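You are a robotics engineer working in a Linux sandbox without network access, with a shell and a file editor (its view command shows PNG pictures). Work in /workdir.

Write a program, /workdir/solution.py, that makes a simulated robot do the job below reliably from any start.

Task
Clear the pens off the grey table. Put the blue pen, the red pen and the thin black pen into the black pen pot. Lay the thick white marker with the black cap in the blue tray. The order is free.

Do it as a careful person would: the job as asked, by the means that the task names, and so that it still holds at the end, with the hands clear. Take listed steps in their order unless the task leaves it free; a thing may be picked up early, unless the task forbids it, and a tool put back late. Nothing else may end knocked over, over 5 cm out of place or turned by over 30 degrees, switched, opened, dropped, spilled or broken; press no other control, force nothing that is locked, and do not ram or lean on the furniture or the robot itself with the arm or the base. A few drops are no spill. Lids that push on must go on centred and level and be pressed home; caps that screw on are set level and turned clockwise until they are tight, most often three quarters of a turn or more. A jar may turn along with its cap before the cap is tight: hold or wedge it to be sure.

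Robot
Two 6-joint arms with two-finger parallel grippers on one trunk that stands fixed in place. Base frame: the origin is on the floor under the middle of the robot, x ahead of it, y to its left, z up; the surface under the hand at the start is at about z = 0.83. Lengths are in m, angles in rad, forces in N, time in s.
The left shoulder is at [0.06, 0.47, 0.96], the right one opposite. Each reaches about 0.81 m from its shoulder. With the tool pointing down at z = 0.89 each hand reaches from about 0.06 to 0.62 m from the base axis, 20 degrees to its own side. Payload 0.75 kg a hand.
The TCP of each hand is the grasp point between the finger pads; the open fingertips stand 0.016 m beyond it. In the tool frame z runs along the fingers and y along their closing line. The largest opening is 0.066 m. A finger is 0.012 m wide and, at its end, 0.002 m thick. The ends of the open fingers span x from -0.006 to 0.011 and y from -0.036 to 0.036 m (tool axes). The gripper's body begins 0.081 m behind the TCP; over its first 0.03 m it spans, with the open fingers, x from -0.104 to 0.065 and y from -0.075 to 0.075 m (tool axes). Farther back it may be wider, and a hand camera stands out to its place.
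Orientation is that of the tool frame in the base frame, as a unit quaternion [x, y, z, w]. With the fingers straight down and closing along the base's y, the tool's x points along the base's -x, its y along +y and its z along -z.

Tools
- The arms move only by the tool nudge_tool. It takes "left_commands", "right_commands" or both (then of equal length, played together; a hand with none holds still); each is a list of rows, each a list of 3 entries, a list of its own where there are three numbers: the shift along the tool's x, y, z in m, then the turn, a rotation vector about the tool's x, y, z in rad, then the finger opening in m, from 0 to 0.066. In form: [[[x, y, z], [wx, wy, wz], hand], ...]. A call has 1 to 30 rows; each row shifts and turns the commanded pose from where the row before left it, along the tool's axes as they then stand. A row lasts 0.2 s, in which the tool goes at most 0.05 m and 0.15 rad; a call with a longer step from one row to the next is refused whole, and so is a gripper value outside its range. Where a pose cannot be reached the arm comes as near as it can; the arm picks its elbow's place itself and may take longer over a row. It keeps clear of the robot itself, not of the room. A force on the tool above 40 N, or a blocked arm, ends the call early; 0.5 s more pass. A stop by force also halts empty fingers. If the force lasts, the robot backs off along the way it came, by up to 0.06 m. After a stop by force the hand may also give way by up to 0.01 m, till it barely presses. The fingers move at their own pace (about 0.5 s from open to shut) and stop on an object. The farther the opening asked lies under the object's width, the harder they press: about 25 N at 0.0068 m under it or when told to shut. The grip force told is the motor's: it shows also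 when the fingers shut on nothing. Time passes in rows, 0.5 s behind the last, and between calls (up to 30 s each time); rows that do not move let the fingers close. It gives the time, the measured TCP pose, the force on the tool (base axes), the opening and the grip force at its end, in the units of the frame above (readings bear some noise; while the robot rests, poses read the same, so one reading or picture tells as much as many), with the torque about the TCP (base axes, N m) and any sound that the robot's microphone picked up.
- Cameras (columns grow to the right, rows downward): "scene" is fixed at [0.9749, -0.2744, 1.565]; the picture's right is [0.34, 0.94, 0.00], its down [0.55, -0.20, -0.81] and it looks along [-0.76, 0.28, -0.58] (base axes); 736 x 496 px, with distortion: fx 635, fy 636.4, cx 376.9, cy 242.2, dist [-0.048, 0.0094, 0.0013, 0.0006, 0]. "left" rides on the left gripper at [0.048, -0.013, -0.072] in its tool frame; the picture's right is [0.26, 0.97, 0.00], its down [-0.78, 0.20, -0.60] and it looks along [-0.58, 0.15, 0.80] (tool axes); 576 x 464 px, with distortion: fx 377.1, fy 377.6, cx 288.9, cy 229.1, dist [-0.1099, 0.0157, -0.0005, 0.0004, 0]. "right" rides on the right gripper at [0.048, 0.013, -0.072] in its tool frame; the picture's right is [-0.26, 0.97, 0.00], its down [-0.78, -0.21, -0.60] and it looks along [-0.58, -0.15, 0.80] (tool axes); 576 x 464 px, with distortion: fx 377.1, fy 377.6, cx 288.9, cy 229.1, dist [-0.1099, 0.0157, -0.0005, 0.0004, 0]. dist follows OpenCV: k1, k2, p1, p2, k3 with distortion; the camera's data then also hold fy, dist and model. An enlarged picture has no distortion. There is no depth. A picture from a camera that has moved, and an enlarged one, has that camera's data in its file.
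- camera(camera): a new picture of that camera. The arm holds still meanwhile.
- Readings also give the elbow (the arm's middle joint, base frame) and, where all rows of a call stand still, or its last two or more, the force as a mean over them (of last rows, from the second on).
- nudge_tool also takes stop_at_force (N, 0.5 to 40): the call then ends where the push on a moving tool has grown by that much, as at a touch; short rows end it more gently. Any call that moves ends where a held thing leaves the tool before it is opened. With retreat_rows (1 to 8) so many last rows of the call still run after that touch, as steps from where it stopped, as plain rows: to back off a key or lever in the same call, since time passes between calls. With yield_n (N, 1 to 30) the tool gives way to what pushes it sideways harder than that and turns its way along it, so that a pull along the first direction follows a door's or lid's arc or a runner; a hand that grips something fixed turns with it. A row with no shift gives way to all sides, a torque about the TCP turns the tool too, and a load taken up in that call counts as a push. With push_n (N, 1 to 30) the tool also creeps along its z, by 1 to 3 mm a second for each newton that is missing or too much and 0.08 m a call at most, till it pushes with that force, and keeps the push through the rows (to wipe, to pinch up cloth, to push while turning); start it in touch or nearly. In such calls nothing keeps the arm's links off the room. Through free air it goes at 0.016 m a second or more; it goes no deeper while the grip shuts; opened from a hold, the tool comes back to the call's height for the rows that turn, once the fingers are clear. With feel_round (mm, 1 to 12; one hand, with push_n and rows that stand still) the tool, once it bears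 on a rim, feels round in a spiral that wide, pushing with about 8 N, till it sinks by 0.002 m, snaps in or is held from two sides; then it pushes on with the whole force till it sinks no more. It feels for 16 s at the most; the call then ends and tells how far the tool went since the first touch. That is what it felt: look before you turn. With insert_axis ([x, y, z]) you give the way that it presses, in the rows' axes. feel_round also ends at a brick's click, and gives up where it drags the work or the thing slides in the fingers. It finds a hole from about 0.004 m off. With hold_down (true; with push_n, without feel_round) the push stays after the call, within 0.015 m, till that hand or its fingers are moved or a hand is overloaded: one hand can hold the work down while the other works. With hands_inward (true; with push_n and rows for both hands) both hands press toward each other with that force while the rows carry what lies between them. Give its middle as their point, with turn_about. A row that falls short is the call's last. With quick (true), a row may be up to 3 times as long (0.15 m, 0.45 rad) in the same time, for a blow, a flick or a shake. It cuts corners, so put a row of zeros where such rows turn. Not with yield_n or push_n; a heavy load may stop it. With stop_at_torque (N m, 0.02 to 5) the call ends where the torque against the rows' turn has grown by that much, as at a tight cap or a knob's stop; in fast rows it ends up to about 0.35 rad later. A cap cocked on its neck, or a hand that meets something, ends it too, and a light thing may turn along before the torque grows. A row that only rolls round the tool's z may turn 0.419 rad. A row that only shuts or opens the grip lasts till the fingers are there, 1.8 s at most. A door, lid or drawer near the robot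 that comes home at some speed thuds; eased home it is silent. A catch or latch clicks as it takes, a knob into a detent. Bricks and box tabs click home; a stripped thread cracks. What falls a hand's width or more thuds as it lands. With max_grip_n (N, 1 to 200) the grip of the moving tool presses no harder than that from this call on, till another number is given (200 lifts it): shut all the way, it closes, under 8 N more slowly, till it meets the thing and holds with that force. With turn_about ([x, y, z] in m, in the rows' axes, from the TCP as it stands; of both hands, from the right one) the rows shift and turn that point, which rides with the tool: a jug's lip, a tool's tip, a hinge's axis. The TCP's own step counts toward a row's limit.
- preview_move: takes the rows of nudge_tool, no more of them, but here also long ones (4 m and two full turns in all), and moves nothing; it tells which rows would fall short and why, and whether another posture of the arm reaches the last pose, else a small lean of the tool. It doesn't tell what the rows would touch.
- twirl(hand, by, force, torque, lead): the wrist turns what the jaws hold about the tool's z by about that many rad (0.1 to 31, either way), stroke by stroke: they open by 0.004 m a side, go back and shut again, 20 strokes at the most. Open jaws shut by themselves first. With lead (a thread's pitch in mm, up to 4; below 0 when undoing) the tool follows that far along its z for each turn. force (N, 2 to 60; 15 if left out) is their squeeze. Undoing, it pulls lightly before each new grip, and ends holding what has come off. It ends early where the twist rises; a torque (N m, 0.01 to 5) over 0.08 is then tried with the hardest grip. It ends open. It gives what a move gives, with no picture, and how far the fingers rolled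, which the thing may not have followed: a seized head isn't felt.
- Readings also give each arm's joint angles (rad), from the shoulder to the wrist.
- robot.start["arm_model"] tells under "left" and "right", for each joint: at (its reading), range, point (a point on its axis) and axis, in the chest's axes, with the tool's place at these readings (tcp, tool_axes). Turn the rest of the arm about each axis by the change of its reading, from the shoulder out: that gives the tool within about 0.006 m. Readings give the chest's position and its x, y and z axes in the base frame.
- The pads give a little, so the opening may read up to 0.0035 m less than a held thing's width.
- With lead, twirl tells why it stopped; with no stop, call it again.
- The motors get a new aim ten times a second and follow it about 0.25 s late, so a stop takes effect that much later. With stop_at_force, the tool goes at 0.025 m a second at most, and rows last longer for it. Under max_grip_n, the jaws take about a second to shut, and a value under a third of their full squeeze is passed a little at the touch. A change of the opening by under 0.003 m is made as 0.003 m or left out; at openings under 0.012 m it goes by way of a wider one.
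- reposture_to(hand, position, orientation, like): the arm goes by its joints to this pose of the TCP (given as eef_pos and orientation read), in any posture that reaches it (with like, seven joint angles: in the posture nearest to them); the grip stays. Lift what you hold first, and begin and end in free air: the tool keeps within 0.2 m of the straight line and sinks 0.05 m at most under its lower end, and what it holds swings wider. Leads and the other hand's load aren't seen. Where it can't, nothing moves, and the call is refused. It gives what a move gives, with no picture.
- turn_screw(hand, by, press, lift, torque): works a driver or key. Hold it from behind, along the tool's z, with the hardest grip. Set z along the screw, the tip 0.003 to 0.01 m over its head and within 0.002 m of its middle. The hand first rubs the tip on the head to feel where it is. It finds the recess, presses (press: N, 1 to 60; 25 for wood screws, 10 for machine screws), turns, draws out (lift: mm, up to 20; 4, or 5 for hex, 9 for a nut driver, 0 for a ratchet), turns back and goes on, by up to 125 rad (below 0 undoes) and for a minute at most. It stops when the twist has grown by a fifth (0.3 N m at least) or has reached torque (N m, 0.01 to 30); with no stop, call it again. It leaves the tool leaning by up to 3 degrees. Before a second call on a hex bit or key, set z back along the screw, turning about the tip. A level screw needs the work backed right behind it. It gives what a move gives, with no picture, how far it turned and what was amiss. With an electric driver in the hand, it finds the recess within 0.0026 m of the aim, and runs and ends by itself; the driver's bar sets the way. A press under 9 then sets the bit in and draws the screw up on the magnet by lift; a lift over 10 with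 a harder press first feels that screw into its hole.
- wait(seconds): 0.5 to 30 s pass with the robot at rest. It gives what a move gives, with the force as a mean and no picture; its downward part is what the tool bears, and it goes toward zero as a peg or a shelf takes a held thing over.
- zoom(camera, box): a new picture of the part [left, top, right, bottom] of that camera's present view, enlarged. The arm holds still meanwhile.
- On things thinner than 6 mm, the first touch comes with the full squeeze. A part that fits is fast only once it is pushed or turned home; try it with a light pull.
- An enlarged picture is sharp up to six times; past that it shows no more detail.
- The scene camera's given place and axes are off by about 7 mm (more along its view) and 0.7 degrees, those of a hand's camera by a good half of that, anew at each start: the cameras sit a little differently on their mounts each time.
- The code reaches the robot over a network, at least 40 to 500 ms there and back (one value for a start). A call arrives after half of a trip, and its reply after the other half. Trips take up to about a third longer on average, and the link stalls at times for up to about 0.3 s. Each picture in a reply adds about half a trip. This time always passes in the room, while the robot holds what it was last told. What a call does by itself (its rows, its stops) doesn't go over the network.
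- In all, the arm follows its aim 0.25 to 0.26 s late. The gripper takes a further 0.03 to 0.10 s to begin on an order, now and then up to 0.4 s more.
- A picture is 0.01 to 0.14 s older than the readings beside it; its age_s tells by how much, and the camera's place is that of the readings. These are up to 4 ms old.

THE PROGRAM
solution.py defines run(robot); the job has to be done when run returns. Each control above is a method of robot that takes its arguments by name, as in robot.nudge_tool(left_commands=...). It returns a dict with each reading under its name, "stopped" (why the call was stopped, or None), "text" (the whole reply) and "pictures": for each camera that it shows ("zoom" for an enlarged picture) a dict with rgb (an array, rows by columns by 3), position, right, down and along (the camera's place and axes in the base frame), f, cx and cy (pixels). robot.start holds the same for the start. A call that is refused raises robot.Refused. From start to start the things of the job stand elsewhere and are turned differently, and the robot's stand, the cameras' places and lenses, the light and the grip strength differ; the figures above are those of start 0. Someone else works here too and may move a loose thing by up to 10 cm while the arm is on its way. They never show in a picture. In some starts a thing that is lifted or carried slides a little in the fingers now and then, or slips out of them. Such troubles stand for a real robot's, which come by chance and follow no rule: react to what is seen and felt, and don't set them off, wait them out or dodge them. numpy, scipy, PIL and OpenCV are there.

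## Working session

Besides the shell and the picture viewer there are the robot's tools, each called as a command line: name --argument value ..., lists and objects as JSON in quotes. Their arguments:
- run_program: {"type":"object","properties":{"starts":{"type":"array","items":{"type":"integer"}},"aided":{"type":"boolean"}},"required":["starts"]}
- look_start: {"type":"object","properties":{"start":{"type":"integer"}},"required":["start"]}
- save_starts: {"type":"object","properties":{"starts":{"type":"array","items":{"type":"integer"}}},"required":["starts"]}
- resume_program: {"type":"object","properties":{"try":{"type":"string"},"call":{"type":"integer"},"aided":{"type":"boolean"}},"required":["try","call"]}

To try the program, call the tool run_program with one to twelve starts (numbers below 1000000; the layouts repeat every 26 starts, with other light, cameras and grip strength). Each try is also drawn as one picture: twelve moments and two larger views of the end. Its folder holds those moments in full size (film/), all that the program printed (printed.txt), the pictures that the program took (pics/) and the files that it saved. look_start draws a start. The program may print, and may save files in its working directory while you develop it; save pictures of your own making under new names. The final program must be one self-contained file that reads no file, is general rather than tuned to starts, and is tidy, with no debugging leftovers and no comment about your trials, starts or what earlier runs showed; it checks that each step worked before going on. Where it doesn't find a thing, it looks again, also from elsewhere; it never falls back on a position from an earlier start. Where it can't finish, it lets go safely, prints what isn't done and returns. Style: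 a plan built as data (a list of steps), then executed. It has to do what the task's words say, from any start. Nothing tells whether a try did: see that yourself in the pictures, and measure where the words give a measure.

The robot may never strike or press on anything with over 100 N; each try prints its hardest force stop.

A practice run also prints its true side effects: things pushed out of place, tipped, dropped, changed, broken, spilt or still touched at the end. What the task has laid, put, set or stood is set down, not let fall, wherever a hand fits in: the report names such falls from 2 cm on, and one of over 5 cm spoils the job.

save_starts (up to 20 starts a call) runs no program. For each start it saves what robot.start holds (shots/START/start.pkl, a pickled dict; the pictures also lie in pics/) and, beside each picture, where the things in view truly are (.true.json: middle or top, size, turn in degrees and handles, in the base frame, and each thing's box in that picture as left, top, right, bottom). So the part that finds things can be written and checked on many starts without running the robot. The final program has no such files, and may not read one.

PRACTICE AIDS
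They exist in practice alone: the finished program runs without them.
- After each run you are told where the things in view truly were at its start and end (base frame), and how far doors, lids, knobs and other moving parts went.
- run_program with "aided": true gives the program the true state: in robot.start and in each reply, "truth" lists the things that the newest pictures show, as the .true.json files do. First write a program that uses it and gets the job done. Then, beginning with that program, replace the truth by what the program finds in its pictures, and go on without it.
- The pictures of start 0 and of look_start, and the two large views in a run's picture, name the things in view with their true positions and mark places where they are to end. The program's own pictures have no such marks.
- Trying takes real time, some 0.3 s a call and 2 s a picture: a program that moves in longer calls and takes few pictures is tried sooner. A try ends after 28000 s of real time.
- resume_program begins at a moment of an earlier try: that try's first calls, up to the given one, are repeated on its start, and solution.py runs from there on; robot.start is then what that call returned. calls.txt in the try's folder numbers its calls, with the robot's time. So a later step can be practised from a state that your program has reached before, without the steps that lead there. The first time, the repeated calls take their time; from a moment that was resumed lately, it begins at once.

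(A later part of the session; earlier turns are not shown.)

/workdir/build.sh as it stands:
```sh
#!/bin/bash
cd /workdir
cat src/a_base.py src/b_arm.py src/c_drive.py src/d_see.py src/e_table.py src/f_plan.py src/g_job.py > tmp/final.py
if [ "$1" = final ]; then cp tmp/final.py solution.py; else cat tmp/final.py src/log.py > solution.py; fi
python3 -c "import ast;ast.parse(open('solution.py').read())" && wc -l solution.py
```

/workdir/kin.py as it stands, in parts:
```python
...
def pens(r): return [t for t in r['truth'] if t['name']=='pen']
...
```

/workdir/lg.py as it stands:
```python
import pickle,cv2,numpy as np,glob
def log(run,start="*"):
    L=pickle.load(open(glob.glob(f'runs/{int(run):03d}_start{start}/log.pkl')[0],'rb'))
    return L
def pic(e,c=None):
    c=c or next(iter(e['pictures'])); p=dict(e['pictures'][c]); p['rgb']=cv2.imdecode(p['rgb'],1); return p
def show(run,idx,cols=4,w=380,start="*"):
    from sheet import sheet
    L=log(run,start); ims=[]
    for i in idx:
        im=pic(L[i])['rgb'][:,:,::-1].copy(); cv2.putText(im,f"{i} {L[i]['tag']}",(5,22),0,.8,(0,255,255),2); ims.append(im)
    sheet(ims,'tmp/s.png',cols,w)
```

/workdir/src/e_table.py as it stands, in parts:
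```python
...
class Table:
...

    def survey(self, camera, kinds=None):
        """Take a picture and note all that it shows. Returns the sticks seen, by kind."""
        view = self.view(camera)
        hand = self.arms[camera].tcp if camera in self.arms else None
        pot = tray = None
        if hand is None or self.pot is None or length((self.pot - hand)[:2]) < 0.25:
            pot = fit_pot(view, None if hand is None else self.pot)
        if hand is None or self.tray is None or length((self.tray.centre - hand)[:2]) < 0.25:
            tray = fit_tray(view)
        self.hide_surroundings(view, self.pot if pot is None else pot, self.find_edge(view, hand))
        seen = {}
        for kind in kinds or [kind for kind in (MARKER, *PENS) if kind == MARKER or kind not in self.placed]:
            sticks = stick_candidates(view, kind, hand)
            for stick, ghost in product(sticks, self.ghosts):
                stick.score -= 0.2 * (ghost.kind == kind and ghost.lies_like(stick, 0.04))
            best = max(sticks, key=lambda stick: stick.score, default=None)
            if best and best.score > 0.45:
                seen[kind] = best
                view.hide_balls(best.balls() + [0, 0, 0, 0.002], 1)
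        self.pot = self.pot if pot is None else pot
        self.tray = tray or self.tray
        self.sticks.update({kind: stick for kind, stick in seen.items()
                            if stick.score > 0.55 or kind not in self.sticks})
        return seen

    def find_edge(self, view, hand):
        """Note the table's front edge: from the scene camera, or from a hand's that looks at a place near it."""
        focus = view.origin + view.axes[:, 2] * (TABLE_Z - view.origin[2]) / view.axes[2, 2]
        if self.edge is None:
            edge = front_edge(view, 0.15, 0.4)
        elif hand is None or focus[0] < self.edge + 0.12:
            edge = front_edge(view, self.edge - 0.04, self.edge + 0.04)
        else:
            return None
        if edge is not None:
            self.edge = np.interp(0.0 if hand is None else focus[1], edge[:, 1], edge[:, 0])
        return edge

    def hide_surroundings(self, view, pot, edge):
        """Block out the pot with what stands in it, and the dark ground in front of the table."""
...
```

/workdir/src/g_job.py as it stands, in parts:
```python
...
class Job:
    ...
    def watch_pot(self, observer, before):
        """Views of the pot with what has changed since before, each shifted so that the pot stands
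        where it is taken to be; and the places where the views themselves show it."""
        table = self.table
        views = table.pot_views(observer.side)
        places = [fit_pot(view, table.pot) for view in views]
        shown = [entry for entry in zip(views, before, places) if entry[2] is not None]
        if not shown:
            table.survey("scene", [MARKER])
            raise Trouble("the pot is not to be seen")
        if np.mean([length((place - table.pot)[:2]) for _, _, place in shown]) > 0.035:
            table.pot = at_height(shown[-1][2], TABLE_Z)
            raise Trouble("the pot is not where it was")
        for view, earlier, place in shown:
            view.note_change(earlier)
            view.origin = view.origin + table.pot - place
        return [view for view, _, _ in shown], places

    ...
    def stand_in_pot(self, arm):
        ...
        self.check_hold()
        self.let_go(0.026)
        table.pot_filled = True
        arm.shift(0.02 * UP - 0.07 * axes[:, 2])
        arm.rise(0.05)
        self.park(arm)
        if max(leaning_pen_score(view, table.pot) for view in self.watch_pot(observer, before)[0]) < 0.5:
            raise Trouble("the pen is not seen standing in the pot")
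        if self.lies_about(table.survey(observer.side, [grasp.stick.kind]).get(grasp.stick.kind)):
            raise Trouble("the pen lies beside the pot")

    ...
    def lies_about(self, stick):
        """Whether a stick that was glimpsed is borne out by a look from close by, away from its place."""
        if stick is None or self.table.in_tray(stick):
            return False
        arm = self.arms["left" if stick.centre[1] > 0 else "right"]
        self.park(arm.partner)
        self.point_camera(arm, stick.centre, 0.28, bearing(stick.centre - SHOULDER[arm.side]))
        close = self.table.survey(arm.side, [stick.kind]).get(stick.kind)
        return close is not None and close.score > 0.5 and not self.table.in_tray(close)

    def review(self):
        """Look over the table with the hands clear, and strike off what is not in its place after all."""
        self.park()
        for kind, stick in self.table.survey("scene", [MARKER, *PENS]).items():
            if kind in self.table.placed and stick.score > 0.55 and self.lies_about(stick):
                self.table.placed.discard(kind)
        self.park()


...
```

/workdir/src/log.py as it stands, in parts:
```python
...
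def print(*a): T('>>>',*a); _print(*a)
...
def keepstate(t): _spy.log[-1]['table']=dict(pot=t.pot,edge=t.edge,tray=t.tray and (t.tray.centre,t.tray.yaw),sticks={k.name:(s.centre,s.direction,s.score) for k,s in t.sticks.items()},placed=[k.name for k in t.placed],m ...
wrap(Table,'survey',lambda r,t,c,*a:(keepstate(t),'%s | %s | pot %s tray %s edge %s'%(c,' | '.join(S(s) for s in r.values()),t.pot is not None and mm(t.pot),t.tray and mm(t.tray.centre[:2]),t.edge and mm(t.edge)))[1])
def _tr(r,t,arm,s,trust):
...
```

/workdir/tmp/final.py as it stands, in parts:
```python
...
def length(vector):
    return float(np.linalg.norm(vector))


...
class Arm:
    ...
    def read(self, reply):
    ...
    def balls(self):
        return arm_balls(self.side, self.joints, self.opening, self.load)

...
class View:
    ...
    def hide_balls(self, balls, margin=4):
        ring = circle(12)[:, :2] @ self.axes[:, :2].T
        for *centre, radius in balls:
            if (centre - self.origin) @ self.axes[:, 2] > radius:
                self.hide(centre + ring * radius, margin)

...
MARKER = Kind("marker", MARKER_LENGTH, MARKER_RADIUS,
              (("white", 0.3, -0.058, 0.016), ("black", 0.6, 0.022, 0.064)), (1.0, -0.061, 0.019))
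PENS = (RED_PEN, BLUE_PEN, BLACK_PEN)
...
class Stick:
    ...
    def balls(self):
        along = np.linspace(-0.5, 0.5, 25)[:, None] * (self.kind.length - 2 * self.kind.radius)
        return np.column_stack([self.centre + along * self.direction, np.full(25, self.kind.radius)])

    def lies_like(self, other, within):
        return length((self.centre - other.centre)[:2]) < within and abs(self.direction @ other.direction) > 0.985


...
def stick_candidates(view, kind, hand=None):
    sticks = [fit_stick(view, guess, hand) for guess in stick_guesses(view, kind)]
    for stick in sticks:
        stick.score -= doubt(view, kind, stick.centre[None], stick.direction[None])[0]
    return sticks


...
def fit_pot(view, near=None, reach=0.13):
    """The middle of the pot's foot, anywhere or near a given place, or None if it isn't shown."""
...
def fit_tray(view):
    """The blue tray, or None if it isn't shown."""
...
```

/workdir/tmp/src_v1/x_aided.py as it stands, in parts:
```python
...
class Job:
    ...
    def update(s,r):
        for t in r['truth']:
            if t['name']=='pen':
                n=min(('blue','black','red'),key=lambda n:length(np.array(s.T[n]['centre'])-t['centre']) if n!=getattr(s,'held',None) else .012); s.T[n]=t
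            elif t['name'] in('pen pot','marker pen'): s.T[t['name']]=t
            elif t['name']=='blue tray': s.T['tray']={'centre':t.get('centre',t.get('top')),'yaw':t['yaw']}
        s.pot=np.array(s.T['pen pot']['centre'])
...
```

View /workdir/runs/013_start25/film.png

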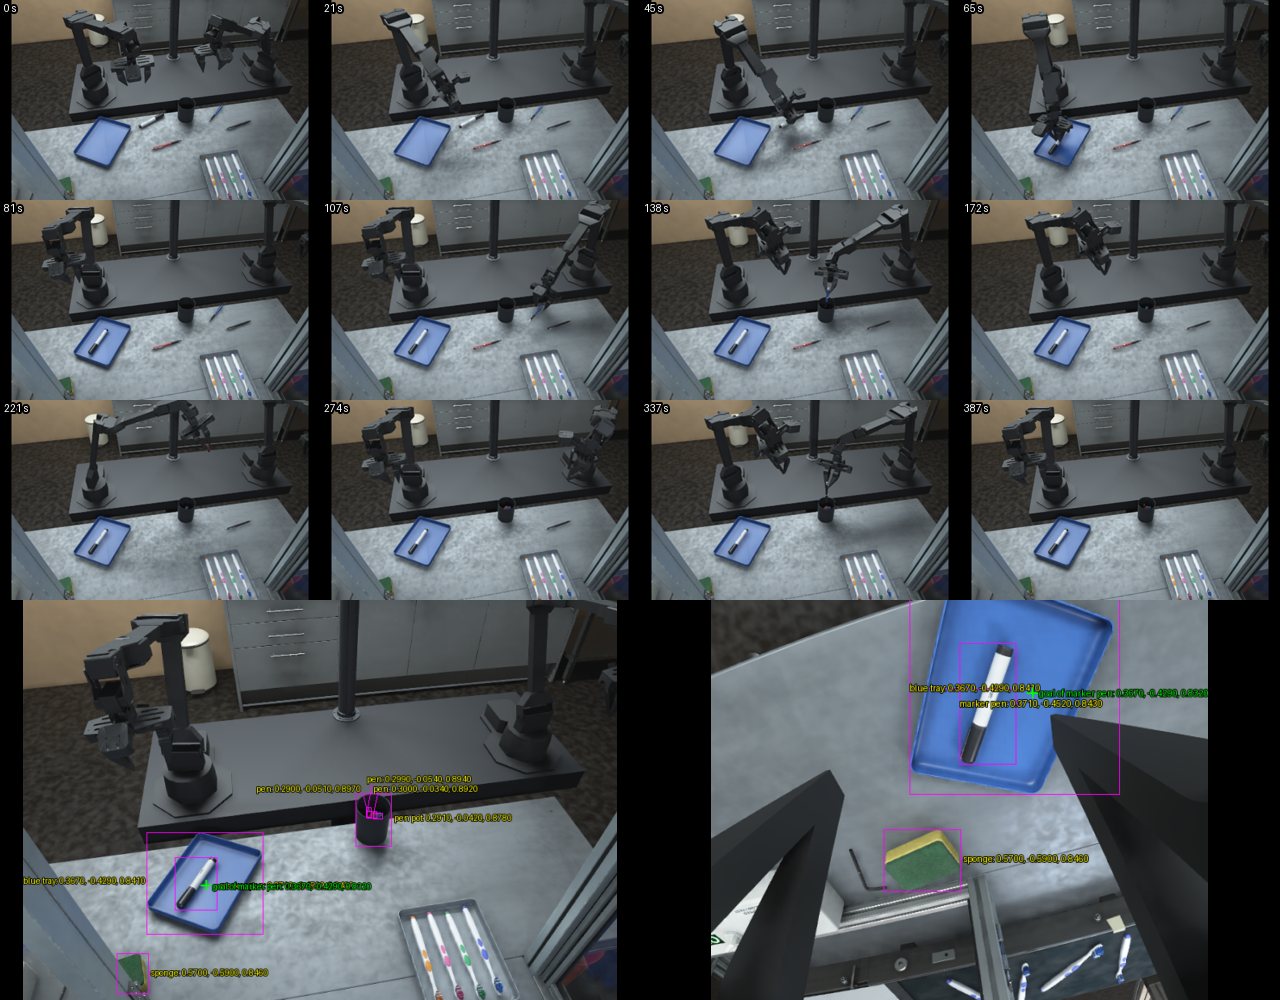

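```bash
cd /workdir && cat > ed.py <<'E'
def sub(f,a,b):
    f='src/'+f+'.py'; s=open(f).read(); assert s.count(a)==1,(f,a[:60],s.count(a)); open(f,'w').write(s.replace(a,b))
def between(f,a,b,new):
    f='src/'+f+'.py'; s=open(f).read(); i=s.index(a); j=s.index(b,i) if b else len(s); open(f,'w').write(s[:i]+new+s[j:])
E
python3 - <<'E'
from ed import *
between('e_table','    def survey','    def find_edge','''    def survey(self, camera, pens=None):
        """Take a picture and note all that it shows. Returns the sticks seen, by kind: the marker
        and the given pens, else those that are not yet in the pot."""
        view = self.view(camera)
        hand = self.arms[camera].tcp if camera in self.arms else None
        if hand is None or self.pot is None or length((self.pot - hand)[:2]) < 0.25:
            pot = fit_pot(view, None if hand is None else self.pot)
            self.pot = self.pot if pot is None else pot
        if hand is None or self.tray is None or length((self.tray.centre - hand)[:2]) < 0.25:
            self.tray = fit_tray(view) or self.tray
        self.hide_surroundings(view, self.pot, self.find_edge(view, hand))
        seen = self.sticks_in(view, hand, [pen for pen in PENS if pen not in self.placed] if pens is None else pens)
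        self.sticks.update({kind: stick for kind, stick in seen.items()
                            if stick.score > 0.55 or kind not in self.sticks})
        return seen

    def glimpse(self, side, kind):
        """Such a stick as a hand's camera shows it, or None. Nothing is noted."""
        view = self.view(side)
        pot = None if self.pot is None else fit_pot(view, self.pot)
        self.hide_surroundings(view, self.pot if pot is None else pot, None)
        return self.sticks_in(view, self.arms[side].tcp, [pen for pen in PENS if pen == kind]).get(kind)

    def sticks_in(self, view, hand, pens):
        """The best match for the marker and for each of these pens. What is matched is then blocked out."""
        seen = {}
        for kind in (MARKER, *pens):
            sticks = stick_candidates(view, kind, hand)
            for stick, ghost in product(sticks, self.ghosts):
                stick.score -= 0.2 * (ghost.kind == kind and ghost.lies_like(stick, 0.04))
            best = max(sticks, key=lambda stick: stick.score, default=None)
            if best and best.score > 0.45:
                seen[kind] = best
                view.hide_balls(best.balls() + [0, 0, 0, 0.002], 1)
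        return seen

''')
sub('g_job','table.survey("scene", [MARKER])','table.survey("scene", pens=[])')
sub('g_job','table.survey(observer.side, [grasp.stick.kind]).get(grasp.stick.kind)','table.glimpse(observer.side, grasp.stick.kind)')
sub('g_job','self.table.survey(arm.side, [stick.kind]).get(stick.kind)','self.table.glimpse(arm.side, stick.kind)')
sub('g_job','self.table.survey("scene", [MARKER, *PENS])','self.table.survey("scene", PENS)')
sub('log',"lambda r,t,c,*a:(keepstate","lambda r,t,c,*a,**k:(keepstate")
E
./build.sh; cat > ck.py <<'E'
"""summary per run dir: troubles + notable numbers"""
import sys,glob,re
for d in sorted(sum([glob.glob(f'runs/{int(r):03d}_*') for r in sys.argv[1:]],[])):
    L=open(d+'/trace.txt').read().split('\n'); out=[]
    for l in L:
        if '>>>' in l and 'Done.' not in l: out.append(l[:12]+l.split('>>>')[1][:150])
        if 'lies_about' in l and 'None' not in l and 'mark' not in l: out.append(l[:100])
    print(d[5:],L[-2][:12]); [print('    ',o) for o in out]
E
```

```text
1489 solution.py
```

run_program --starts '[26,27,28,29,30,31,32,33,34,35,36,37]' --aided true

```text
start 26: the program ran to its end; ended at 583 s after 349 calls; force stops 0; side effects: none; picture: runs/014_start26/film.png
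truly, at the start (base frame, m): pen middle [0.224, 0.343, 0.835], turned -75.0 degrees; pen pot middle [0.263, 0.16, 0.878], turned 178.0 degrees; pen middle [0.42, 0.293, 0.835], turned 95.0 degrees; pen middle [0.394, -0.003, 0.835], turned 26.0 degrees; marker pen middle [0.371, -0.1, 0.839], turned 25.0 degrees; blue tray top [0.312, -0.311, 0.832], turned 163.0 degrees; blue tray middle [0.312, -0.311, 0.841], turned 163.0 degrees; blank pink-grip toothbrush middle [0.572, 0.171, 0.843], turned 0.0 degrees; blank toothbrush middle [0.572, 0.247, 0.843], turned -1.0 degrees; blank green-grip toothbrush middle [0.577, 0.209, 0.843], turned 0.0 degrees; grey tray middle [0.575, 0.19, 0.841], turned -90.0 degrees; blank orange-grip toothbrush middle [0.575, 0.133, 0.843], turned -1.0 degrees
truly, at the end (base frame, m): pen middle [0.271, 0.166, 0.893], turned -8.0 degrees; pen pot middle [0.261, 0.159, 0.878], turned 176.0 degrees; pen middle [0.275, 0.152, 0.897], turned -1.0 degrees; pen middle [0.263, 0.157, 0.896], turned -172.0 degrees; marker pen middle [0.298, -0.301, 0.842], turned 75.0 degrees; blue tray top [0.311, -0.311, 0.832], turned 163.0 degrees; blue tray middle [0.311, -0.311, 0.841], turned 163.0 degrees; belt switch middle [0.54, -0.635, 0.9], turned to 0.0 degrees (shut 0.0, open 60.0); sponge middle [0.52, -0.44, 0.846]; hex key middle [0.525, -0.53, 0.832], turned -10.0 degrees
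truly, parts that move: belt switch turns from 0 (shut) to 60 (open) degrees: 0 at the start, 0 to 0 on the way, 0 at the end; belt speed dial turns from 0 (shut) to 120 (open) degrees: 0 at the start, 0 to 0 on the way, 0 at the end; lamp switch turns from 0 (shut) to 60 (open) degrees: 60 at the start, 60 to 60 on the way, 60 at the end
Beginning again with the marker: the tray has been moved.
Beginning again with the marker: the tray has been moved.
Beginning again with the marker: the tray has been moved.
Could not lay the marker in the blue tray: the tray has been moved.
Beginning again with the marker: the tray has been moved.
Beginning again with the marker: the tray has been moved.
Beginning again with the marker: the tray has been moved.
Could not lay the marker in the blue tray: the tray has been moved.
Beginning again with the marker: the tray has been moved.
Beginning again with the marker: the tray has been moved.
Done.
calls 350 time 580.7

start 27: the program ran to its end; ended at 607 s after 304 calls; force stops 0; side effects: none; picture: runs/014_start27/film.png
truly, at the start (base frame, m): pen middle [0.347, 0.418, 0.835], turned 75.0 degrees; pen pot middle [0.26, 0.138, 0.878], turned 3.0 degrees; pen middle [0.421, 0.293, 0.835], turned 104.0 degrees; pen middle [0.375, -0.048, 0.835], turned 131.0 degrees; marker pen middle [0.223, -0.041, 0.839], turned -94.0 degrees; blue tray top [0.306, -0.305, 0.832], turned -85.0 degrees; blank pink-grip toothbrush middle [0.572, 0.171, 0.843], turned 0.0 degrees; blue tray middle [0.306, -0.305, 0.841], turned -85.0 degrees; blank orange-grip toothbrush middle [0.575, 0.133, 0.843], turned -1.0 degrees; blank green-grip toothbrush middle [0.577, 0.209, 0.843], turned 0.0 degrees; blank toothbrush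 middle [0.572, 0.247, 0.843], turned -1.0 degrees; grey tray middle [0.575, 0.19, 0.841], turned -90.0 degrees
truly, at the end (base frame, m): pen middle [0.268, 0.133, 0.893], turned -167.0 degrees; pen pot middle [0.26, 0.138, 0.878], turned 3.0 degrees; pen middle [0.421, 0.293, 0.835], turned 104.0 degrees; pen middle [0.268, 0.147, 0.893], turned 6.0 degrees; marker pen middle [0.309, -0.31, 0.843], turned -173.0 degrees; blue tray top [0.306, -0.305, 0.832], turned -85.0 degrees; blue tray middle [0.306, -0.305, 0.841], turned -85.0 degrees; sponge middle [0.52, -0.44, 0.846]; belt switch middle [0.54, -0.635, 0.9], turned to 0.0 degrees (shut 0.0, open 60.0); hex key middle [0.525, -0.53, 0.832], turned -10.0 degrees; belt speed dial middle [0.54, -0.7, 0.9], turned to 0.0 degrees (shut 0.0, open 120.0)
truly, parts that move: belt switch turns from 0 (shut) to 60 (open) degrees: 0 at the start, 0 to 0 on the way, 0 at the end; belt speed dial turns from 0 (shut) to 120 (open) degrees: 0 at the start, 0 to 0 on the way, 0 at the end; lamp switch turns from 0 (shut) to 60 (open) degrees: 60 at the start, 60 to 60 on the way, 60 at the end
Could not put the black pen into the pen pot: the black pen is not where it was seen.
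Could not put the black pen into the pen pot: the black pen is not where it was seen.
Could not put the black pen into the pen pot: the black pen or its place was not found.
Could not put the black pen into the pen pot: the black pen or its place was not found.
Could not put the black pen into the pen pot: the black pen is not where it was seen.
Could not put the black pen into the pen pot: the black pen is not where it was seen.
Not done: put the black pen into the pen pot.
calls 305 time 607.0

start 28: the program ran to its end; ended at 317 s after 224 calls; force stops 0; side effects: none; picture: runs/014_start28/film.png
truly, at the start (base frame, m): pen middle [0.323, 0.388, 0.835], turned 33.0 degrees; pen pot middle [0.285, 0.143, 0.878], turned -150.0 degrees; pen middle [0.342, 0.243, 0.835], turned 3.0 degrees; pen middle [0.496, -0.029, 0.835], turned -23.0 degrees; marker pen middle [0.269, -0.004, 0.839], turned 1.0 degrees; blue tray top [0.309, -0.363, 0.832], turned -73.0 degrees; sponge middle [0.52, -0.44, 0.846]; belt switch middle [0.54, -0.635, 0.9], turned to 0.0 degrees (shut 0.0, open 60.0); blue tray middle [0.309, -0.363, 0.841], turned -73.0 degrees; hex key middle [0.525, -0.53, 0.832], turned -10.0 degrees; belt speed dial middle [0.54, -0.7, 0.9], turned to 0.0 degrees (shut 0.0, open 120.0); blank toothbrush middle [0.572, 0.247, 0.843], turned -1.0 degrees; blank green-grip toothbrush middle [0.577, 0.209, 0.843], turned 0.0 degrees; blank pink-grip toothbrush middle [0.572, 0.171, 0.843], turned 0.0 degrees; grey tray middle [0.575, 0.19, 0.841], turned -90.0 degrees; blank orange-grip toothbrush middle [0.575, 0.133, 0.843], turned -1.0 degrees
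truly, at the end (base frame, m): pen middle [0.289, 0.154, 0.893], turned -165.0 degrees; pen pot middle [0.285, 0.143, 0.878], turned -150.0 degrees; pen middle [0.297, 0.135, 0.894], turned 25.0 degrees; pen middle [0.288, 0.145, 0.894], turned -162.0 degrees; marker pen middle [0.307, -0.376, 0.843], turned 16.0 degrees; blue tray top [0.309, -0.363, 0.832], turned -73.0 degrees; blue tray middle [0.309, -0.363, 0.841], turned -73.0 degrees; sponge middle [0.52, -0.44, 0.846]; belt switch middle [0.54, -0.635, 0.9], turned to 0.0 degrees (shut 0.0, open 60.0); hex key middle [0.525, -0.53, 0.832], turned -10.0 degrees; belt speed dial middle [0.54, -0.7, 0.9], turned to 0.0 degrees (shut 0.0, open 120.0); lamp switch middle [0.54, -0.765, 0.9], turned to 60.0 degrees (shut 0.0, open 60.0)
truly, parts that move: belt switch turns from 0 (shut) to 60 (open) degrees: 0 at the start, 0 to 0 on the way, 0 at the end; belt speed dial turns from 0 (shut) to 120 (open) degrees: 0 at the start, 0 to 0 on the way, 0 at the end; lamp switch turns from 0 (shut) to 60 (open) degrees: 60 at the start, 60 to 60 on the way, 60 at the end
Done.
calls 225 time 317.0

start 29: the program ran to its end; ended at 327 s after 233 calls; force stops 0; side effects: none; picture: runs/014_start29/film.png
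truly, at the start (base frame, m): pen middle [0.295, 0.29, 0.835], turned -88.0 degrees; pen pot middle [0.437, -0.05, 0.878], turned -1.0 degrees; pen middle [0.311, 0.095, 0.835], turned -127.0 degrees; pen middle [0.454, -0.138, 0.835], turned -21.0 degrees; marker pen middle [0.293, -0.042, 0.839], turned 137.0 degrees; blue tray top [0.48, -0.331, 0.832], turned -79.0 degrees; blue tray middle [0.48, -0.331, 0.841], turned -79.0 degrees; blank pink-grip toothbrush middle [0.572, 0.071, 0.843], turned 0.0 degrees; blank orange-grip toothbrush middle [0.575, 0.033, 0.843], turned -1.0 degrees; blank green-grip toothbrush middle [0.577, 0.109, 0.843], turned 0.0 degrees; blank toothbrush middle [0.572, 0.147, 0.843], turned -1.0 degrees; grey tray middle [0.575, 0.09, 0.841], turned -90.0 degrees
truly, at the end (base frame, m): pen middle [0.434, -0.051, 0.905], turned 20.0 degrees; pen pot middle [0.437, -0.05, 0.878], turned -1.0 degrees; pen middle [0.448, -0.044, 0.893], turned -18.0 degrees; pen middle [0.442, -0.064, 0.894], turned -17.0 degrees; marker pen middle [0.46, -0.327, 0.843], turned 12.0 degrees; blue tray top [0.48, -0.331, 0.832], turned -79.0 degrees; sponge middle [0.52, -0.54, 0.846]; blue tray middle [0.48, -0.331, 0.841], turned -79.0 degrees; hex key middle [0.525, -0.63, 0.832], turned -10.0 degrees; belt switch middle [0.54, -0.735, 0.9], turned to 0.0 degrees (shut 0.0, open 60.0)
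truly, parts that move: belt switch turns from 0 (shut) to 60 (open) degrees: 0 at the start, 0 to 0 on the way, 0 at the end
Done.
calls 234 time 326.6

start 30: the program ran to its end; ended at 378 s after 252 calls; force stops 0; side effects: none; picture: runs/014_start30/film.png
truly, at the start (base frame, m): pen middle [0.381, 0.214, 0.835], turned 88.0 degrees; pen pot middle [0.331, -0.09, 0.878], turned 170.0 degrees; pen middle [0.377, 0.042, 0.835], turned -5.0 degrees; pen middle [0.424, -0.134, 0.835], turned 93.0 degrees; marker pen middle [0.223, -0.243, 0.839], turned 86.0 degrees; blue tray top [0.353, -0.415, 0.832], turned 91.0 degrees; blue tray middle [0.353, -0.415, 0.841], turned 91.0 degrees
truly, at the end (base frame, m): pen middle [0.32, -0.094, 0.893], turned 160.0 degrees; pen pot middle [0.33, -0.091, 0.878], turned 170.0 degrees; pen middle [0.341, -0.093, 0.895], turned 131.0 degrees; pen middle [0.338, -0.076, 0.894], turned 179.0 degrees; marker pen middle [0.351, -0.405, 0.843], turned 1.0 degrees; blue tray top [0.352, -0.415, 0.832], turned 91.0 degrees; blue tray middle [0.352, -0.415, 0.841], turned 91.0 degrees; sponge middle [0.52, -0.59, 0.846]; hex key middle [0.525, -0.68, 0.832], turned -10.0 degrees; belt switch middle [0.54, -0.785, 0.9], turned to 0.0 degrees (shut 0.0, open 60.0)
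truly, parts that move: belt switch turns from 0 (shut) to 60 (open) degrees: 0 at the start, 0 to 0 on the way, 0 at the end
Could not put the black pen into the pen pot: the black pen is not between the fingers.
Done.
calls 253 time 377.7

start 31: the program ran to its end; ended at 394 s after 262 calls; force stops 0; side effects: none; picture: runs/014_start31/film.png
truly, at the start (base frame, m): pen middle [0.321, 0.26, 0.835], turned -73.0 degrees; pen pot middle [0.436, 0.109, 0.878], turned 176.0 degrees; pen middle [0.303, 0.144, 0.835], turned -4.0 degrees; pen middle [0.38, -0.055, 0.835], turned -116.0 degrees; marker pen middle [0.459, -0.102, 0.839], turned 96.0 degrees; blue tray top [0.357, -0.375, 0.832], turned -63.0 degrees; blue tray middle [0.357, -0.375, 0.841], turned -63.0 degrees
truly, at the end (base frame, m): pen middle [0.44, 0.121, 0.894], turned -178.0 degrees; pen pot middle [0.434, 0.109, 0.878], turned 178.0 degrees; pen middle [0.44, 0.111, 0.892], turned 180.0 degrees; pen middle [0.432, 0.096, 0.893], turned -144.0 degrees; marker pen middle [0.342, -0.377, 0.843], turned 27.0 degrees; blue tray top [0.353, -0.377, 0.832], turned -63.0 degrees; blue tray middle [0.353, -0.377, 0.841], turned -63.0 degrees; sponge middle [0.57, -0.49, 0.846]; belt switch middle [0.59, -0.685, 0.9], turned to 0.0 degrees (shut 0.0, open 60.0); hex key middle [0.575, -0.58, 0.832], turned -10.0 degrees
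truly, parts that move: belt switch turns from 0 (shut) to 60 (open) degrees: 0 at the start, 0 to 0 on the way, 0 at the end; belt speed dial turns from 0 (shut) to 120 (open) degrees: 0 at the start, 0 to 0 on the way, 0 at the end
Could not lay the marker in the blue tray: the right arm was halted: stopped in row 1 (right hand): the held thing left the tool; the commanded pose is now the measured one.
Could not put the black pen into the pen pot: the black pen is no longer in front of the fingers.
Done.
calls 263 time 393.6

start 32: the program ran to its end; ended at 506 s after 284 calls; force stops 0; side effects: none; picture: runs/014_start32/film.png
truly, at the start (base frame, m): pen middle [0.448, 0.328, 0.835], turned -24.0 degrees; pen pot middle [0.385, -0.007, 0.878], turned -72.0 degrees; pen middle [0.335, 0.172, 0.835], turned -84.0 degrees; pen middle [0.562, -0.235, 0.835], turned -25.0 degrees; marker pen middle [0.368, -0.214, 0.839], turned 19.0 degrees; blue tray top [0.419, -0.434, 0.832], turned 22.0 degrees; blue tray middle [0.419, -0.434, 0.841], turned 22.0 degrees
truly, at the end (base frame, m): pen middle [0.392, -0.002, 0.892], turned 170.0 degrees; pen pot middle [0.384, -0.008, 0.878], turned -71.0 degrees; pen middle [0.384, -0.021, 0.894], turned 149.0 degrees; pen middle [0.396, -0.026, 0.896], turned -164.0 degrees; marker pen middle [0.411, -0.441, 0.843], turned 110.0 degrees; blue tray top [0.419, -0.434, 0.832], turned 22.0 degrees; blue tray middle [0.419, -0.434, 0.841], turned 22.0 degrees; sponge middle [0.62, -0.54, 0.846]
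truly, parts that move: belt switch turns from 0 (shut) to 60 (open) degrees: 0 at the start, 0 to 0 on the way, 0 at the end; belt speed dial turns from 0 (shut) to 120 (open) degrees: 0 at the start, 0 to 0 on the way, 0 at the end
Could not put the red pen into the pen pot: the red pen is no longer in front of the fingers.
Could not put the black pen into the pen pot: the black pen is not where it was seen.
Done.
calls 285 time 505.5

start 33: the program ran to its end; ended at 368 s after 232 calls; force stops 0; side effects: none; picture: runs/014_start33/film.png
truly, at the start (base frame, m): pen middle [0.47, 0.277, 0.835], turned -79.0 degrees; pen pot middle [0.344, 0.158, 0.878], turned 72.0 degrees; pen middle [0.37, 0.401, 0.835], turned 44.0 degrees; pen middle [0.536, 0.012, 0.835], turned -40.0 degrees; marker pen middle [0.296, -0.048, 0.839], turned 32.0 degrees; blue tray top [0.499, -0.195, 0.832], turned 97.0 degrees; blue tray middle [0.499, -0.195, 0.841], turned 97.0 degrees; blank toothbrush middle [0.622, 0.297, 0.843], turned -1.0 degrees; blank pink-grip toothbrush middle [0.622, 0.221, 0.843], turned 0.0 degrees; blank green-grip toothbrush middle [0.627, 0.259, 0.843], turned 0.0 degrees; grey tray middle [0.625, 0.24, 0.841], turned -90.0 degrees; blank orange-grip toothbrush middle [0.625, 0.183, 0.843], turned -1.0 degrees
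truly, at the end (base frame, m): pen middle [0.352, 0.143, 0.894], turned 178.0 degrees; pen pot middle [0.345, 0.158, 0.878], turned 73.0 degrees; pen middle [0.348, 0.152, 0.895], turned -9.0 degrees; pen middle [0.353, 0.162, 0.892], turned 166.0 degrees; marker pen middle [0.497, -0.204, 0.843], turned 10.0 degrees; blue tray top [0.499, -0.195, 0.832], turned 96.0 degrees; belt switch middle [0.59, -0.585, 0.9], turned to 0.0 degrees (shut 0.0, open 60.0); belt speed dial middle [0.59, -0.65, 0.9], turned to 0.0 degrees (shut 0.0, open 120.0); sponge middle [0.57, -0.39, 0.846]; hex key middle [0.575, -0.48, 0.832], turned -10.0 degrees; lamp switch middle [0.59, -0.715, 0.9], turned to 60.0 degrees (shut 0.0, open 60.0)
truly, parts that move: belt switch turns from 0 (shut) to 60 (open) degrees: 0 at the start, 0 to 0 on the way, 0 at the end; belt speed dial turns from 0 (shut) to 120 (open) degrees: 0 at the start, 0 to 0 on the way, 0 at the end; lamp switch turns from 0 (shut) to 60 (open) degrees: 60 at the start, 60 to 60 on the way, 60 at the end
Could not put the black pen into the pen pot: the black pen is no longer in front of the fingers.
Done.
calls 233 time 367.6

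start 34: the program ran to its end; ended at 338 s after 230 calls; force stops 0; side effects: none; picture: runs/014_start34/film.png
truly, at the start (base frame, m): pen middle [0.427, 0.177, 0.835], turned 176.0 degrees; pen pot middle [0.327, 0.083, 0.878], turned -108.0 degrees; pen middle [0.44, 0.33, 0.835], turned 165.0 degrees; pen middle [0.509, -0.046, 0.835], turned 161.0 degrees; marker pen middle [0.303, -0.041, 0.839], turned 14.0 degrees; blue tray top [0.383, -0.35, 0.832], turned -92.0 degrees; blue tray middle [0.383, -0.35, 0.841], turned -92.0 degrees; blank toothbrush middle [0.622, 0.197, 0.843], turned -1.0 degrees; blank pink-grip toothbrush middle [0.622, 0.121, 0.843], turned 0.0 degrees; blank green-grip toothbrush middle [0.627, 0.159, 0.843], turned 0.0 degrees; grey tray middle [0.625, 0.14, 0.841], turned -90.0 degrees; blank orange-grip toothbrush middle [0.625, 0.083, 0.843], turned -1.0 degrees
truly, at the end (base frame, m): pen middle [0.348, 0.086, 0.901], turned 160.0 degrees; pen pot middle [0.325, 0.085, 0.878], turned -107.0 degrees; pen middle [0.337, 0.107, 0.9], turned -6.0 degrees; pen middle [0.334, 0.086, 0.893], turned 30.0 degrees; marker pen middle [0.388, -0.348, 0.843], turned 1.0 degrees; blue tray top [0.383, -0.35, 0.832], turned -92.0 degrees; blue tray middle [0.383, -0.35, 0.841], turned -92.0 degrees; sponge middle [0.57, -0.49, 0.846]; belt switch middle [0.59, -0.685, 0.9], turned to 0.0 degrees (shut 0.0, open 60.0); hex key middle [0.575, -0.58, 0.832], turned -10.0 degrees
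truly, parts that move: belt switch turns from 0 (shut) to 60 (open) degrees: 0 at the start, 0 to 0 on the way, 0 at the end; belt speed dial turns from 0 (shut) to 120 (open) degrees: 0 at the start, 0 to 0 on the way, 0 at the end
Done.
calls 231 time 337.9

start 35: the program ran to its end; ended at 275 s after 215 calls; force stops 0; side effects: none; picture: runs/014_start35/film.png
truly, at the start (base frame, m): pen middle [0.269, 0.102, 0.835], turned 157.0 degrees; pen pot middle [0.397, 0.113, 0.878], turned 94.0 degrees; pen middle [0.383, 0.275, 0.835], turned -85.0 degrees; pen middle [0.395, -0.163, 0.835], turned -66.0 degrees; marker pen middle [0.287, -0.188, 0.839], turned -113.0 degrees; blue tray top [0.302, -0.407, 0.832], turned -8.0 degrees; blue tray middle [0.302, -0.407, 0.841], turned -8.0 degrees; blank pink-grip toothbrush middle [0.572, 0.071, 0.843], turned 0.0 degrees; blank toothbrush middle [0.572, 0.147, 0.843], turned -1.0 degrees; blank green-grip toothbrush middle [0.577, 0.109, 0.843], turned 0.0 degrees; blank orange-grip toothbrush middle [0.575, 0.033, 0.843], turned -1.0 degrees; grey tray middle [0.575, 0.09, 0.841], turned -90.0 degrees
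truly, at the end (base frame, m): pen middle [0.4, 0.126, 0.894], turned 21.0 degrees; pen pot middle [0.396, 0.113, 0.878], turned 94.0 degrees; pen middle [0.406, 0.107, 0.894], turned -153.0 degrees; pen middle [0.401, 0.117, 0.893], turned -155.0 degrees; marker pen middle [0.292, -0.403, 0.843], turned -98.0 degrees; blue tray top [0.301, -0.407, 0.832], turned -8.0 degrees; blue tray middle [0.301, -0.407, 0.841], turned -8.0 degrees; sponge middle [0.52, -0.54, 0.846]; hex key middle [0.525, -0.63, 0.832], turned -10.0 degrees; belt switch middle [0.54, -0.735, 0.9], turned to 0.0 degrees (shut 0.0, open 60.0)
truly, parts that move: belt switch turns from 0 (shut) to 60 (open) degrees: 0 at the start, 0 to 0 on the way, 0 at the end
Done.
calls 216 time 275.1

start 36: the program ran to its end; ended at 408 s after 261 calls; force stops 0; side effects: none; picture: runs/014_start36/film.png
truly, at the start (base frame, m): pen middle [0.311, 0.128, 0.835], turned -149.0 degrees; pen pot middle [0.339, 0.002, 0.878], turned -64.0 degrees; pen middle [0.428, 0.252, 0.835], turned 69.0 degrees; pen middle [0.461, -0.005, 0.835], turned 74.0 degrees; marker pen middle [0.387, -0.222, 0.839], turned 130.0 degrees; blue tray top [0.345, -0.433, 0.832], turned 158.0 degrees; blue tray middle [0.345, -0.433, 0.841], turned 158.0 degrees; blank pink-grip toothbrush middle [0.622, 0.071, 0.843], turned 0.0 degrees; blank orange-grip toothbrush middle [0.625, 0.033, 0.843], turned -1.0 degrees; blank green-grip toothbrush middle [0.627, 0.109, 0.843], turned 0.0 degrees; grey tray middle [0.625, 0.09, 0.841], turned -90.0 degrees; blank toothbrush middle [0.622, 0.147, 0.843], turned -1.0 degrees
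truly, at the end (base frame, m): pen middle [0.343, -0.012, 0.893], turned 151.0 degrees; pen pot middle [0.341, -0.001, 0.878], turned -64.0 degrees; pen middle [0.354, -0.013, 0.896], turned 24.0 degrees; pen middle [0.336, 0.003, 0.893], turned 140.0 degrees; marker pen middle [0.346, -0.445, 0.843], turned 67.0 degrees; blue tray top [0.344, -0.433, 0.832], turned 158.0 degrees; blue tray middle [0.344, -0.433, 0.841], turned 158.0 degrees; sponge middle [0.57, -0.54, 0.846]; hex key middle [0.575, -0.63, 0.832], turned -10.0 degrees; belt switch middle [0.59, -0.735, 0.9], turned to 0.0 degrees (shut 0.0, open 60.0)
truly, parts that move: belt switch turns from 0 (shut) to 60 (open) degrees: 0 at the start, 0 to 0 on the way, 0 at the end
Beginning again with the red pen: the pen has swung round between the fingers.
Could not put the blue pen into the pen pot: the left arm was halted: stopped in row 7 (left hand): the held thing left the tool; the commanded pose is now the measured one.
Done.
calls 262 time 407.1

start 37: the program ran to its end; ended at 695 s after 341 calls; force stops 0; side effects: none; picture: runs/014_start37/film.png
truly, at the start (base frame, m): pen middle [0.272, 0.262, 0.835], turned 93.0 degrees; pen pot middle [0.315, 0.003, 0.878], turned 150.0 degrees; pen middle [0.377, 0.175, 0.835], turned -95.0 degrees; pen middle [0.507, -0.09, 0.835], turned -93.0 degrees; marker pen middle [0.298, -0.131, 0.839], turned 143.0 degrees; blue tray top [0.338, -0.345, 0.832], turned 169.0 degrees; blue tray middle [0.338, -0.345, 0.841], turned 169.0 degrees; blank pink-grip toothbrush middle [0.622, 0.071, 0.843], turned 0.0 degrees; blank toothbrush middle [0.622, 0.147, 0.843], turned -1.0 degrees; blank green-grip toothbrush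 middle [0.627, 0.109, 0.843], turned 0.0 degrees; blank orange-grip toothbrush middle [0.625, 0.033, 0.843], turned -1.0 degrees; grey tray middle [0.625, 0.09, 0.841], turned -90.0 degrees
truly, at the end (base frame, m): pen middle [0.314, -0.012, 0.894], turned -37.0 degrees; pen pot middle [0.315, 0.003, 0.878], turned 150.0 degrees; pen middle [0.335, -0.008, 0.902], turned 153.0 degrees; pen middle [0.329, 0.008, 0.896], turned 19.0 degrees; marker pen middle [0.342, -0.347, 0.843], turned 78.0 degrees; blue tray top [0.338, -0.345, 0.832], turned 169.0 degrees; blue tray middle [0.338, -0.345, 0.841], turned 169.0 degrees; sponge middle [0.57, -0.54, 0.846]; hex key middle [0.575, -0.63, 0.832], turned -10.0 degrees; belt switch middle [0.59, -0.735, 0.9], turned to 0.0 degrees (shut 0.0, open 60.0)
truly, parts that move: belt switch turns from 0 (shut) to 60 (open) degrees: 0 at the start, 0 to 0 on the way, 0 at the end
Could not put the black pen into the pen pot: the pen lies beside the pot.
Could not put the red pen into the pen pot: the red pen is no longer in front of the fingers.
Could not put the black pen into the pen pot: the black pen or its place was not found.
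Could not put the black pen into the pen pot: the black pen or its place was not found.
Could not put the black pen into the pen pot: the black pen or its place was not found.
Could not put the black pen into the pen pot: the black pen or its place was not found.
Could not put the black pen into the pen pot: the black pen or its place was not found.
Not done: put the black pen into the pen pot.
calls 342 time 695.0
```

```bash
cd /workdir && grep -v "text:" runs/014_start27/trace.txt | grep -E "survey|>>>|choose_grasp|calib" | cut -c1-200 | sed -n '1,3p;14,60p'; echo; grep -E "lies_about|leaning|>>>" runs/014_start37/trace.txt | cut -c1-150 | head -12
```

```text
[  3   7.0] survey scene | mark [212, -47, 839] -94 0.69 | red  [362, -53, 835] 130 0.82 | blue [331, 418, 835] 74 0.76 | blac [413, 284, 835] -76 0.57 | pot [242, 135, 824] tray [292, -313] edge 188
[  4   7.0] survey scene | mark [212, -47, 839] -94 0.68 | red  [362, -53, 835] 130 0.82 | blue [331, 418, 835] 74 0.76 | blac [411, 298, 835] 111 0.54 | pot [244, 136, 827] tray [292, -312] edge 189
[  4   7.0] choose_grasp right az 86 tilt 15 roll 0 reach 0 open 48
[107 138.3] choose_grasp left az 284 tilt 35 roll 0 reach 43 open 40
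[109 145.5] survey left |  | pot [262, 145, 827] tray [310, -303] edge 206
[109 145.5] >>> Could not put the black pen into the pen pot: the black pen is not where it was seen.
[112 152.2] survey scene | mark [311, -310, 839] -173 0.86 | blue [348, 428, 835] 74 0.76 | pot [262, 145, 827] tray [310, -303] edge 205
[112 152.2] choose_grasp left az 74 tilt 35 roll 0 reach 43 open 40
[114 158.5] survey left | blue [348, 422, 838] 73 0.79 | pot [262, 145, 827] tray [310, -303] edge 205
[114 158.5] calibrate [18, 4, 0]
[114 158.5] choose_grasp left az 73 tilt 35 roll 0 reach 43 open 40
[165 220.2] survey scene | mark [311, -316, 839] -173 0.86 | pot [262, 139, 827] tray [310, -309] edge 206
[166 220.2] survey scene | mark [311, -316, 839] -174 0.86 | pot [262, 139, 827] tray [310, -309] edge 206
[168 228.4] survey left |  | pot [257, 149, 827] tray [310, -309] edge 206
[170 233.2] survey left |  | pot [276, 144, 828] tray [310, -309] edge 206
[172 237.4] survey left |  | pot [265, 146, 820] tray [310, -309] edge 206
[175 243.6] survey right | mark [308, -323, 834] -173 0.81 | pot [265, 146, 820] tray [298, -319] edge 206
[177 249.1] survey right |  | pot [267, 126, 821] tray [298, -319] edge 206
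[180 259.4] survey left |  | pot [267, 126, 821] tray [298, -319] edge 206
[182 264.1] survey left |  | pot [275, 145, 830] tray [298, -319] edge 212
[184 268.4] survey left |  | pot [264, 148, 831] tray [298, -319] edge 212
[187 278.3] survey right | mark [299, -313, 843] -174 0.84 | blac [405, 301, 822] 106 0.46 | pot [264, 148, 831] tray [297, -306] edge 189
[187 278.3] choose_grasp left az 106 tilt 35 roll 0 reach 43 open 40
[190 288.8] survey left |  | pot [264, 148, 831] tray [297, -306] edge 189
[190 288.8] >>> Could not put the black pen into the pen pot: the black pen is not where it was seen.
[193 295.4] survey scene | mark [311, -316, 839] -173 0.86 | pot [261, 139, 826] tray [310, -309] edge 208
[194 295.4] survey scene | mark [311, -316, 839] -173 0.86 | pot [263, 139, 829] tray [310, -309] edge 208
[196 303.8] survey left |  | pot [258, 149, 826] tray [310, -309] edge 208
[198 308.6] survey left |  | pot [277, 143, 828] tray [310, -309] edge 208
[200 313.3] survey left |  | pot [264, 147, 822] tray [310, -309] edge 208
[203 319.5] survey right | mark [308, -323, 834] -173 0.81 | pot [264, 147, 822] tray [299, -318] edge 208
[205 325.6] survey right |  | pot [266, 126, 825] tray [299, -318] edge 208
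[208 336.6] survey left |  | pot [266, 126, 825] tray [299, -318] edge 208
[210 342.1] survey left |  | pot [275, 145, 829] tray [299, -318] edge 213
[212 346.6] survey left |  | pot [264, 148, 831] tray [299, -318] edge 213
[215 356.7] survey right | mark [299, -313, 844] -174 0.84 | pot [264, 148, 831] tray [297, -306] edge 189
[217 361.6] survey right | blac [190, -119, 831] -89 0.47 | pot [264, 148, 831] tray [297, -306] edge 189
[217 361.6] >>> Could not put the black pen into the pen pot: the black pen or its place was not found.
[219 367.8] survey scene | mark [311, -316, 839] -174 0.86 | pot [262, 139, 827] tray [310, -309] edge 206
[220 367.8] survey scene | mark [312, -316, 839] -173 0.86 | pot [262, 139, 827] tray [310, -309] edge 208
[222 376.9] survey left |  | pot [257, 148, 826] tray [310, -309] edge 208
[224 381.9] survey left |  | pot [277, 143, 828] tray [310, -309] edge 208
[226 387.0] survey left |  | pot [264, 146, 823] tray [310, -309] edge 208
[229 393.9] survey right | mark [308, -323, 834] -173 0.82 | pot [264, 146, 823] tray [298, -319] edge 208
[231 399.9] survey right |  | pot [266, 126, 824] tray [298, -319] edge 208
[234 410.8] survey left |  | pot [266, 126, 824] tray [298, -319] edge 208
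[236 415.9] survey left |  | pot [275, 145, 830] tray [298, -319] edge 212
[238 420.6] survey left |  | pot [264, 149, 827] tray [298, -319] edge 212
[241 431.3] survey right | mark [299, -313, 844] -174 0.84 | pot [264, 149, 827] tray [297, -306] edge 189
[243 436.7] survey right | blac [193, -130, 838] 90 0.47 | pot [264, 149, 827] tray [297, -306] edge 189

[ 99 142.6] leaning_pen_score 0.83
[ 99 142.6] leaning_pen_score 1.00
[102 148.8] lies_about blac [499, -93, 844] -90 0.54 True
[102 148.8] >>> Could not put the black pen into the pen pot: the pen lies beside the pot.
[109 169.9] >>> Could not put the red pen into the pen pot: the red pen is no longer in front of the fingers.
[167 250.6] leaning_pen_score 1.00
[167 250.6] leaning_pen_score 1.00
[168 250.6] lies_about None False
[170 257.7] lies_about mark [337, -345, 839] 79 0.92 False
[190 324.9] >>> Could not put the black pen into the pen pot: the black pen or its place was not found.
[250 413.4] leaning_pen_score 1.00
[250 413.4] leaning_pen_score 1.00
```

```bash
cd /workdir && python3 -c "
from lg import *
show(14,[4,109,168,190],2,640,27)"; cp tmp/s.png tmp/s1.png; python3 -c "
from lg import *
L=log(14,26)
I=[i for i,e in enumerate(L) if e['name']=='camera' and 'lay_in_tray' in e['tag']][:3]; print(I)
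show(14,I,3,520,26)"
```

```text
[30, 31, 33]
```

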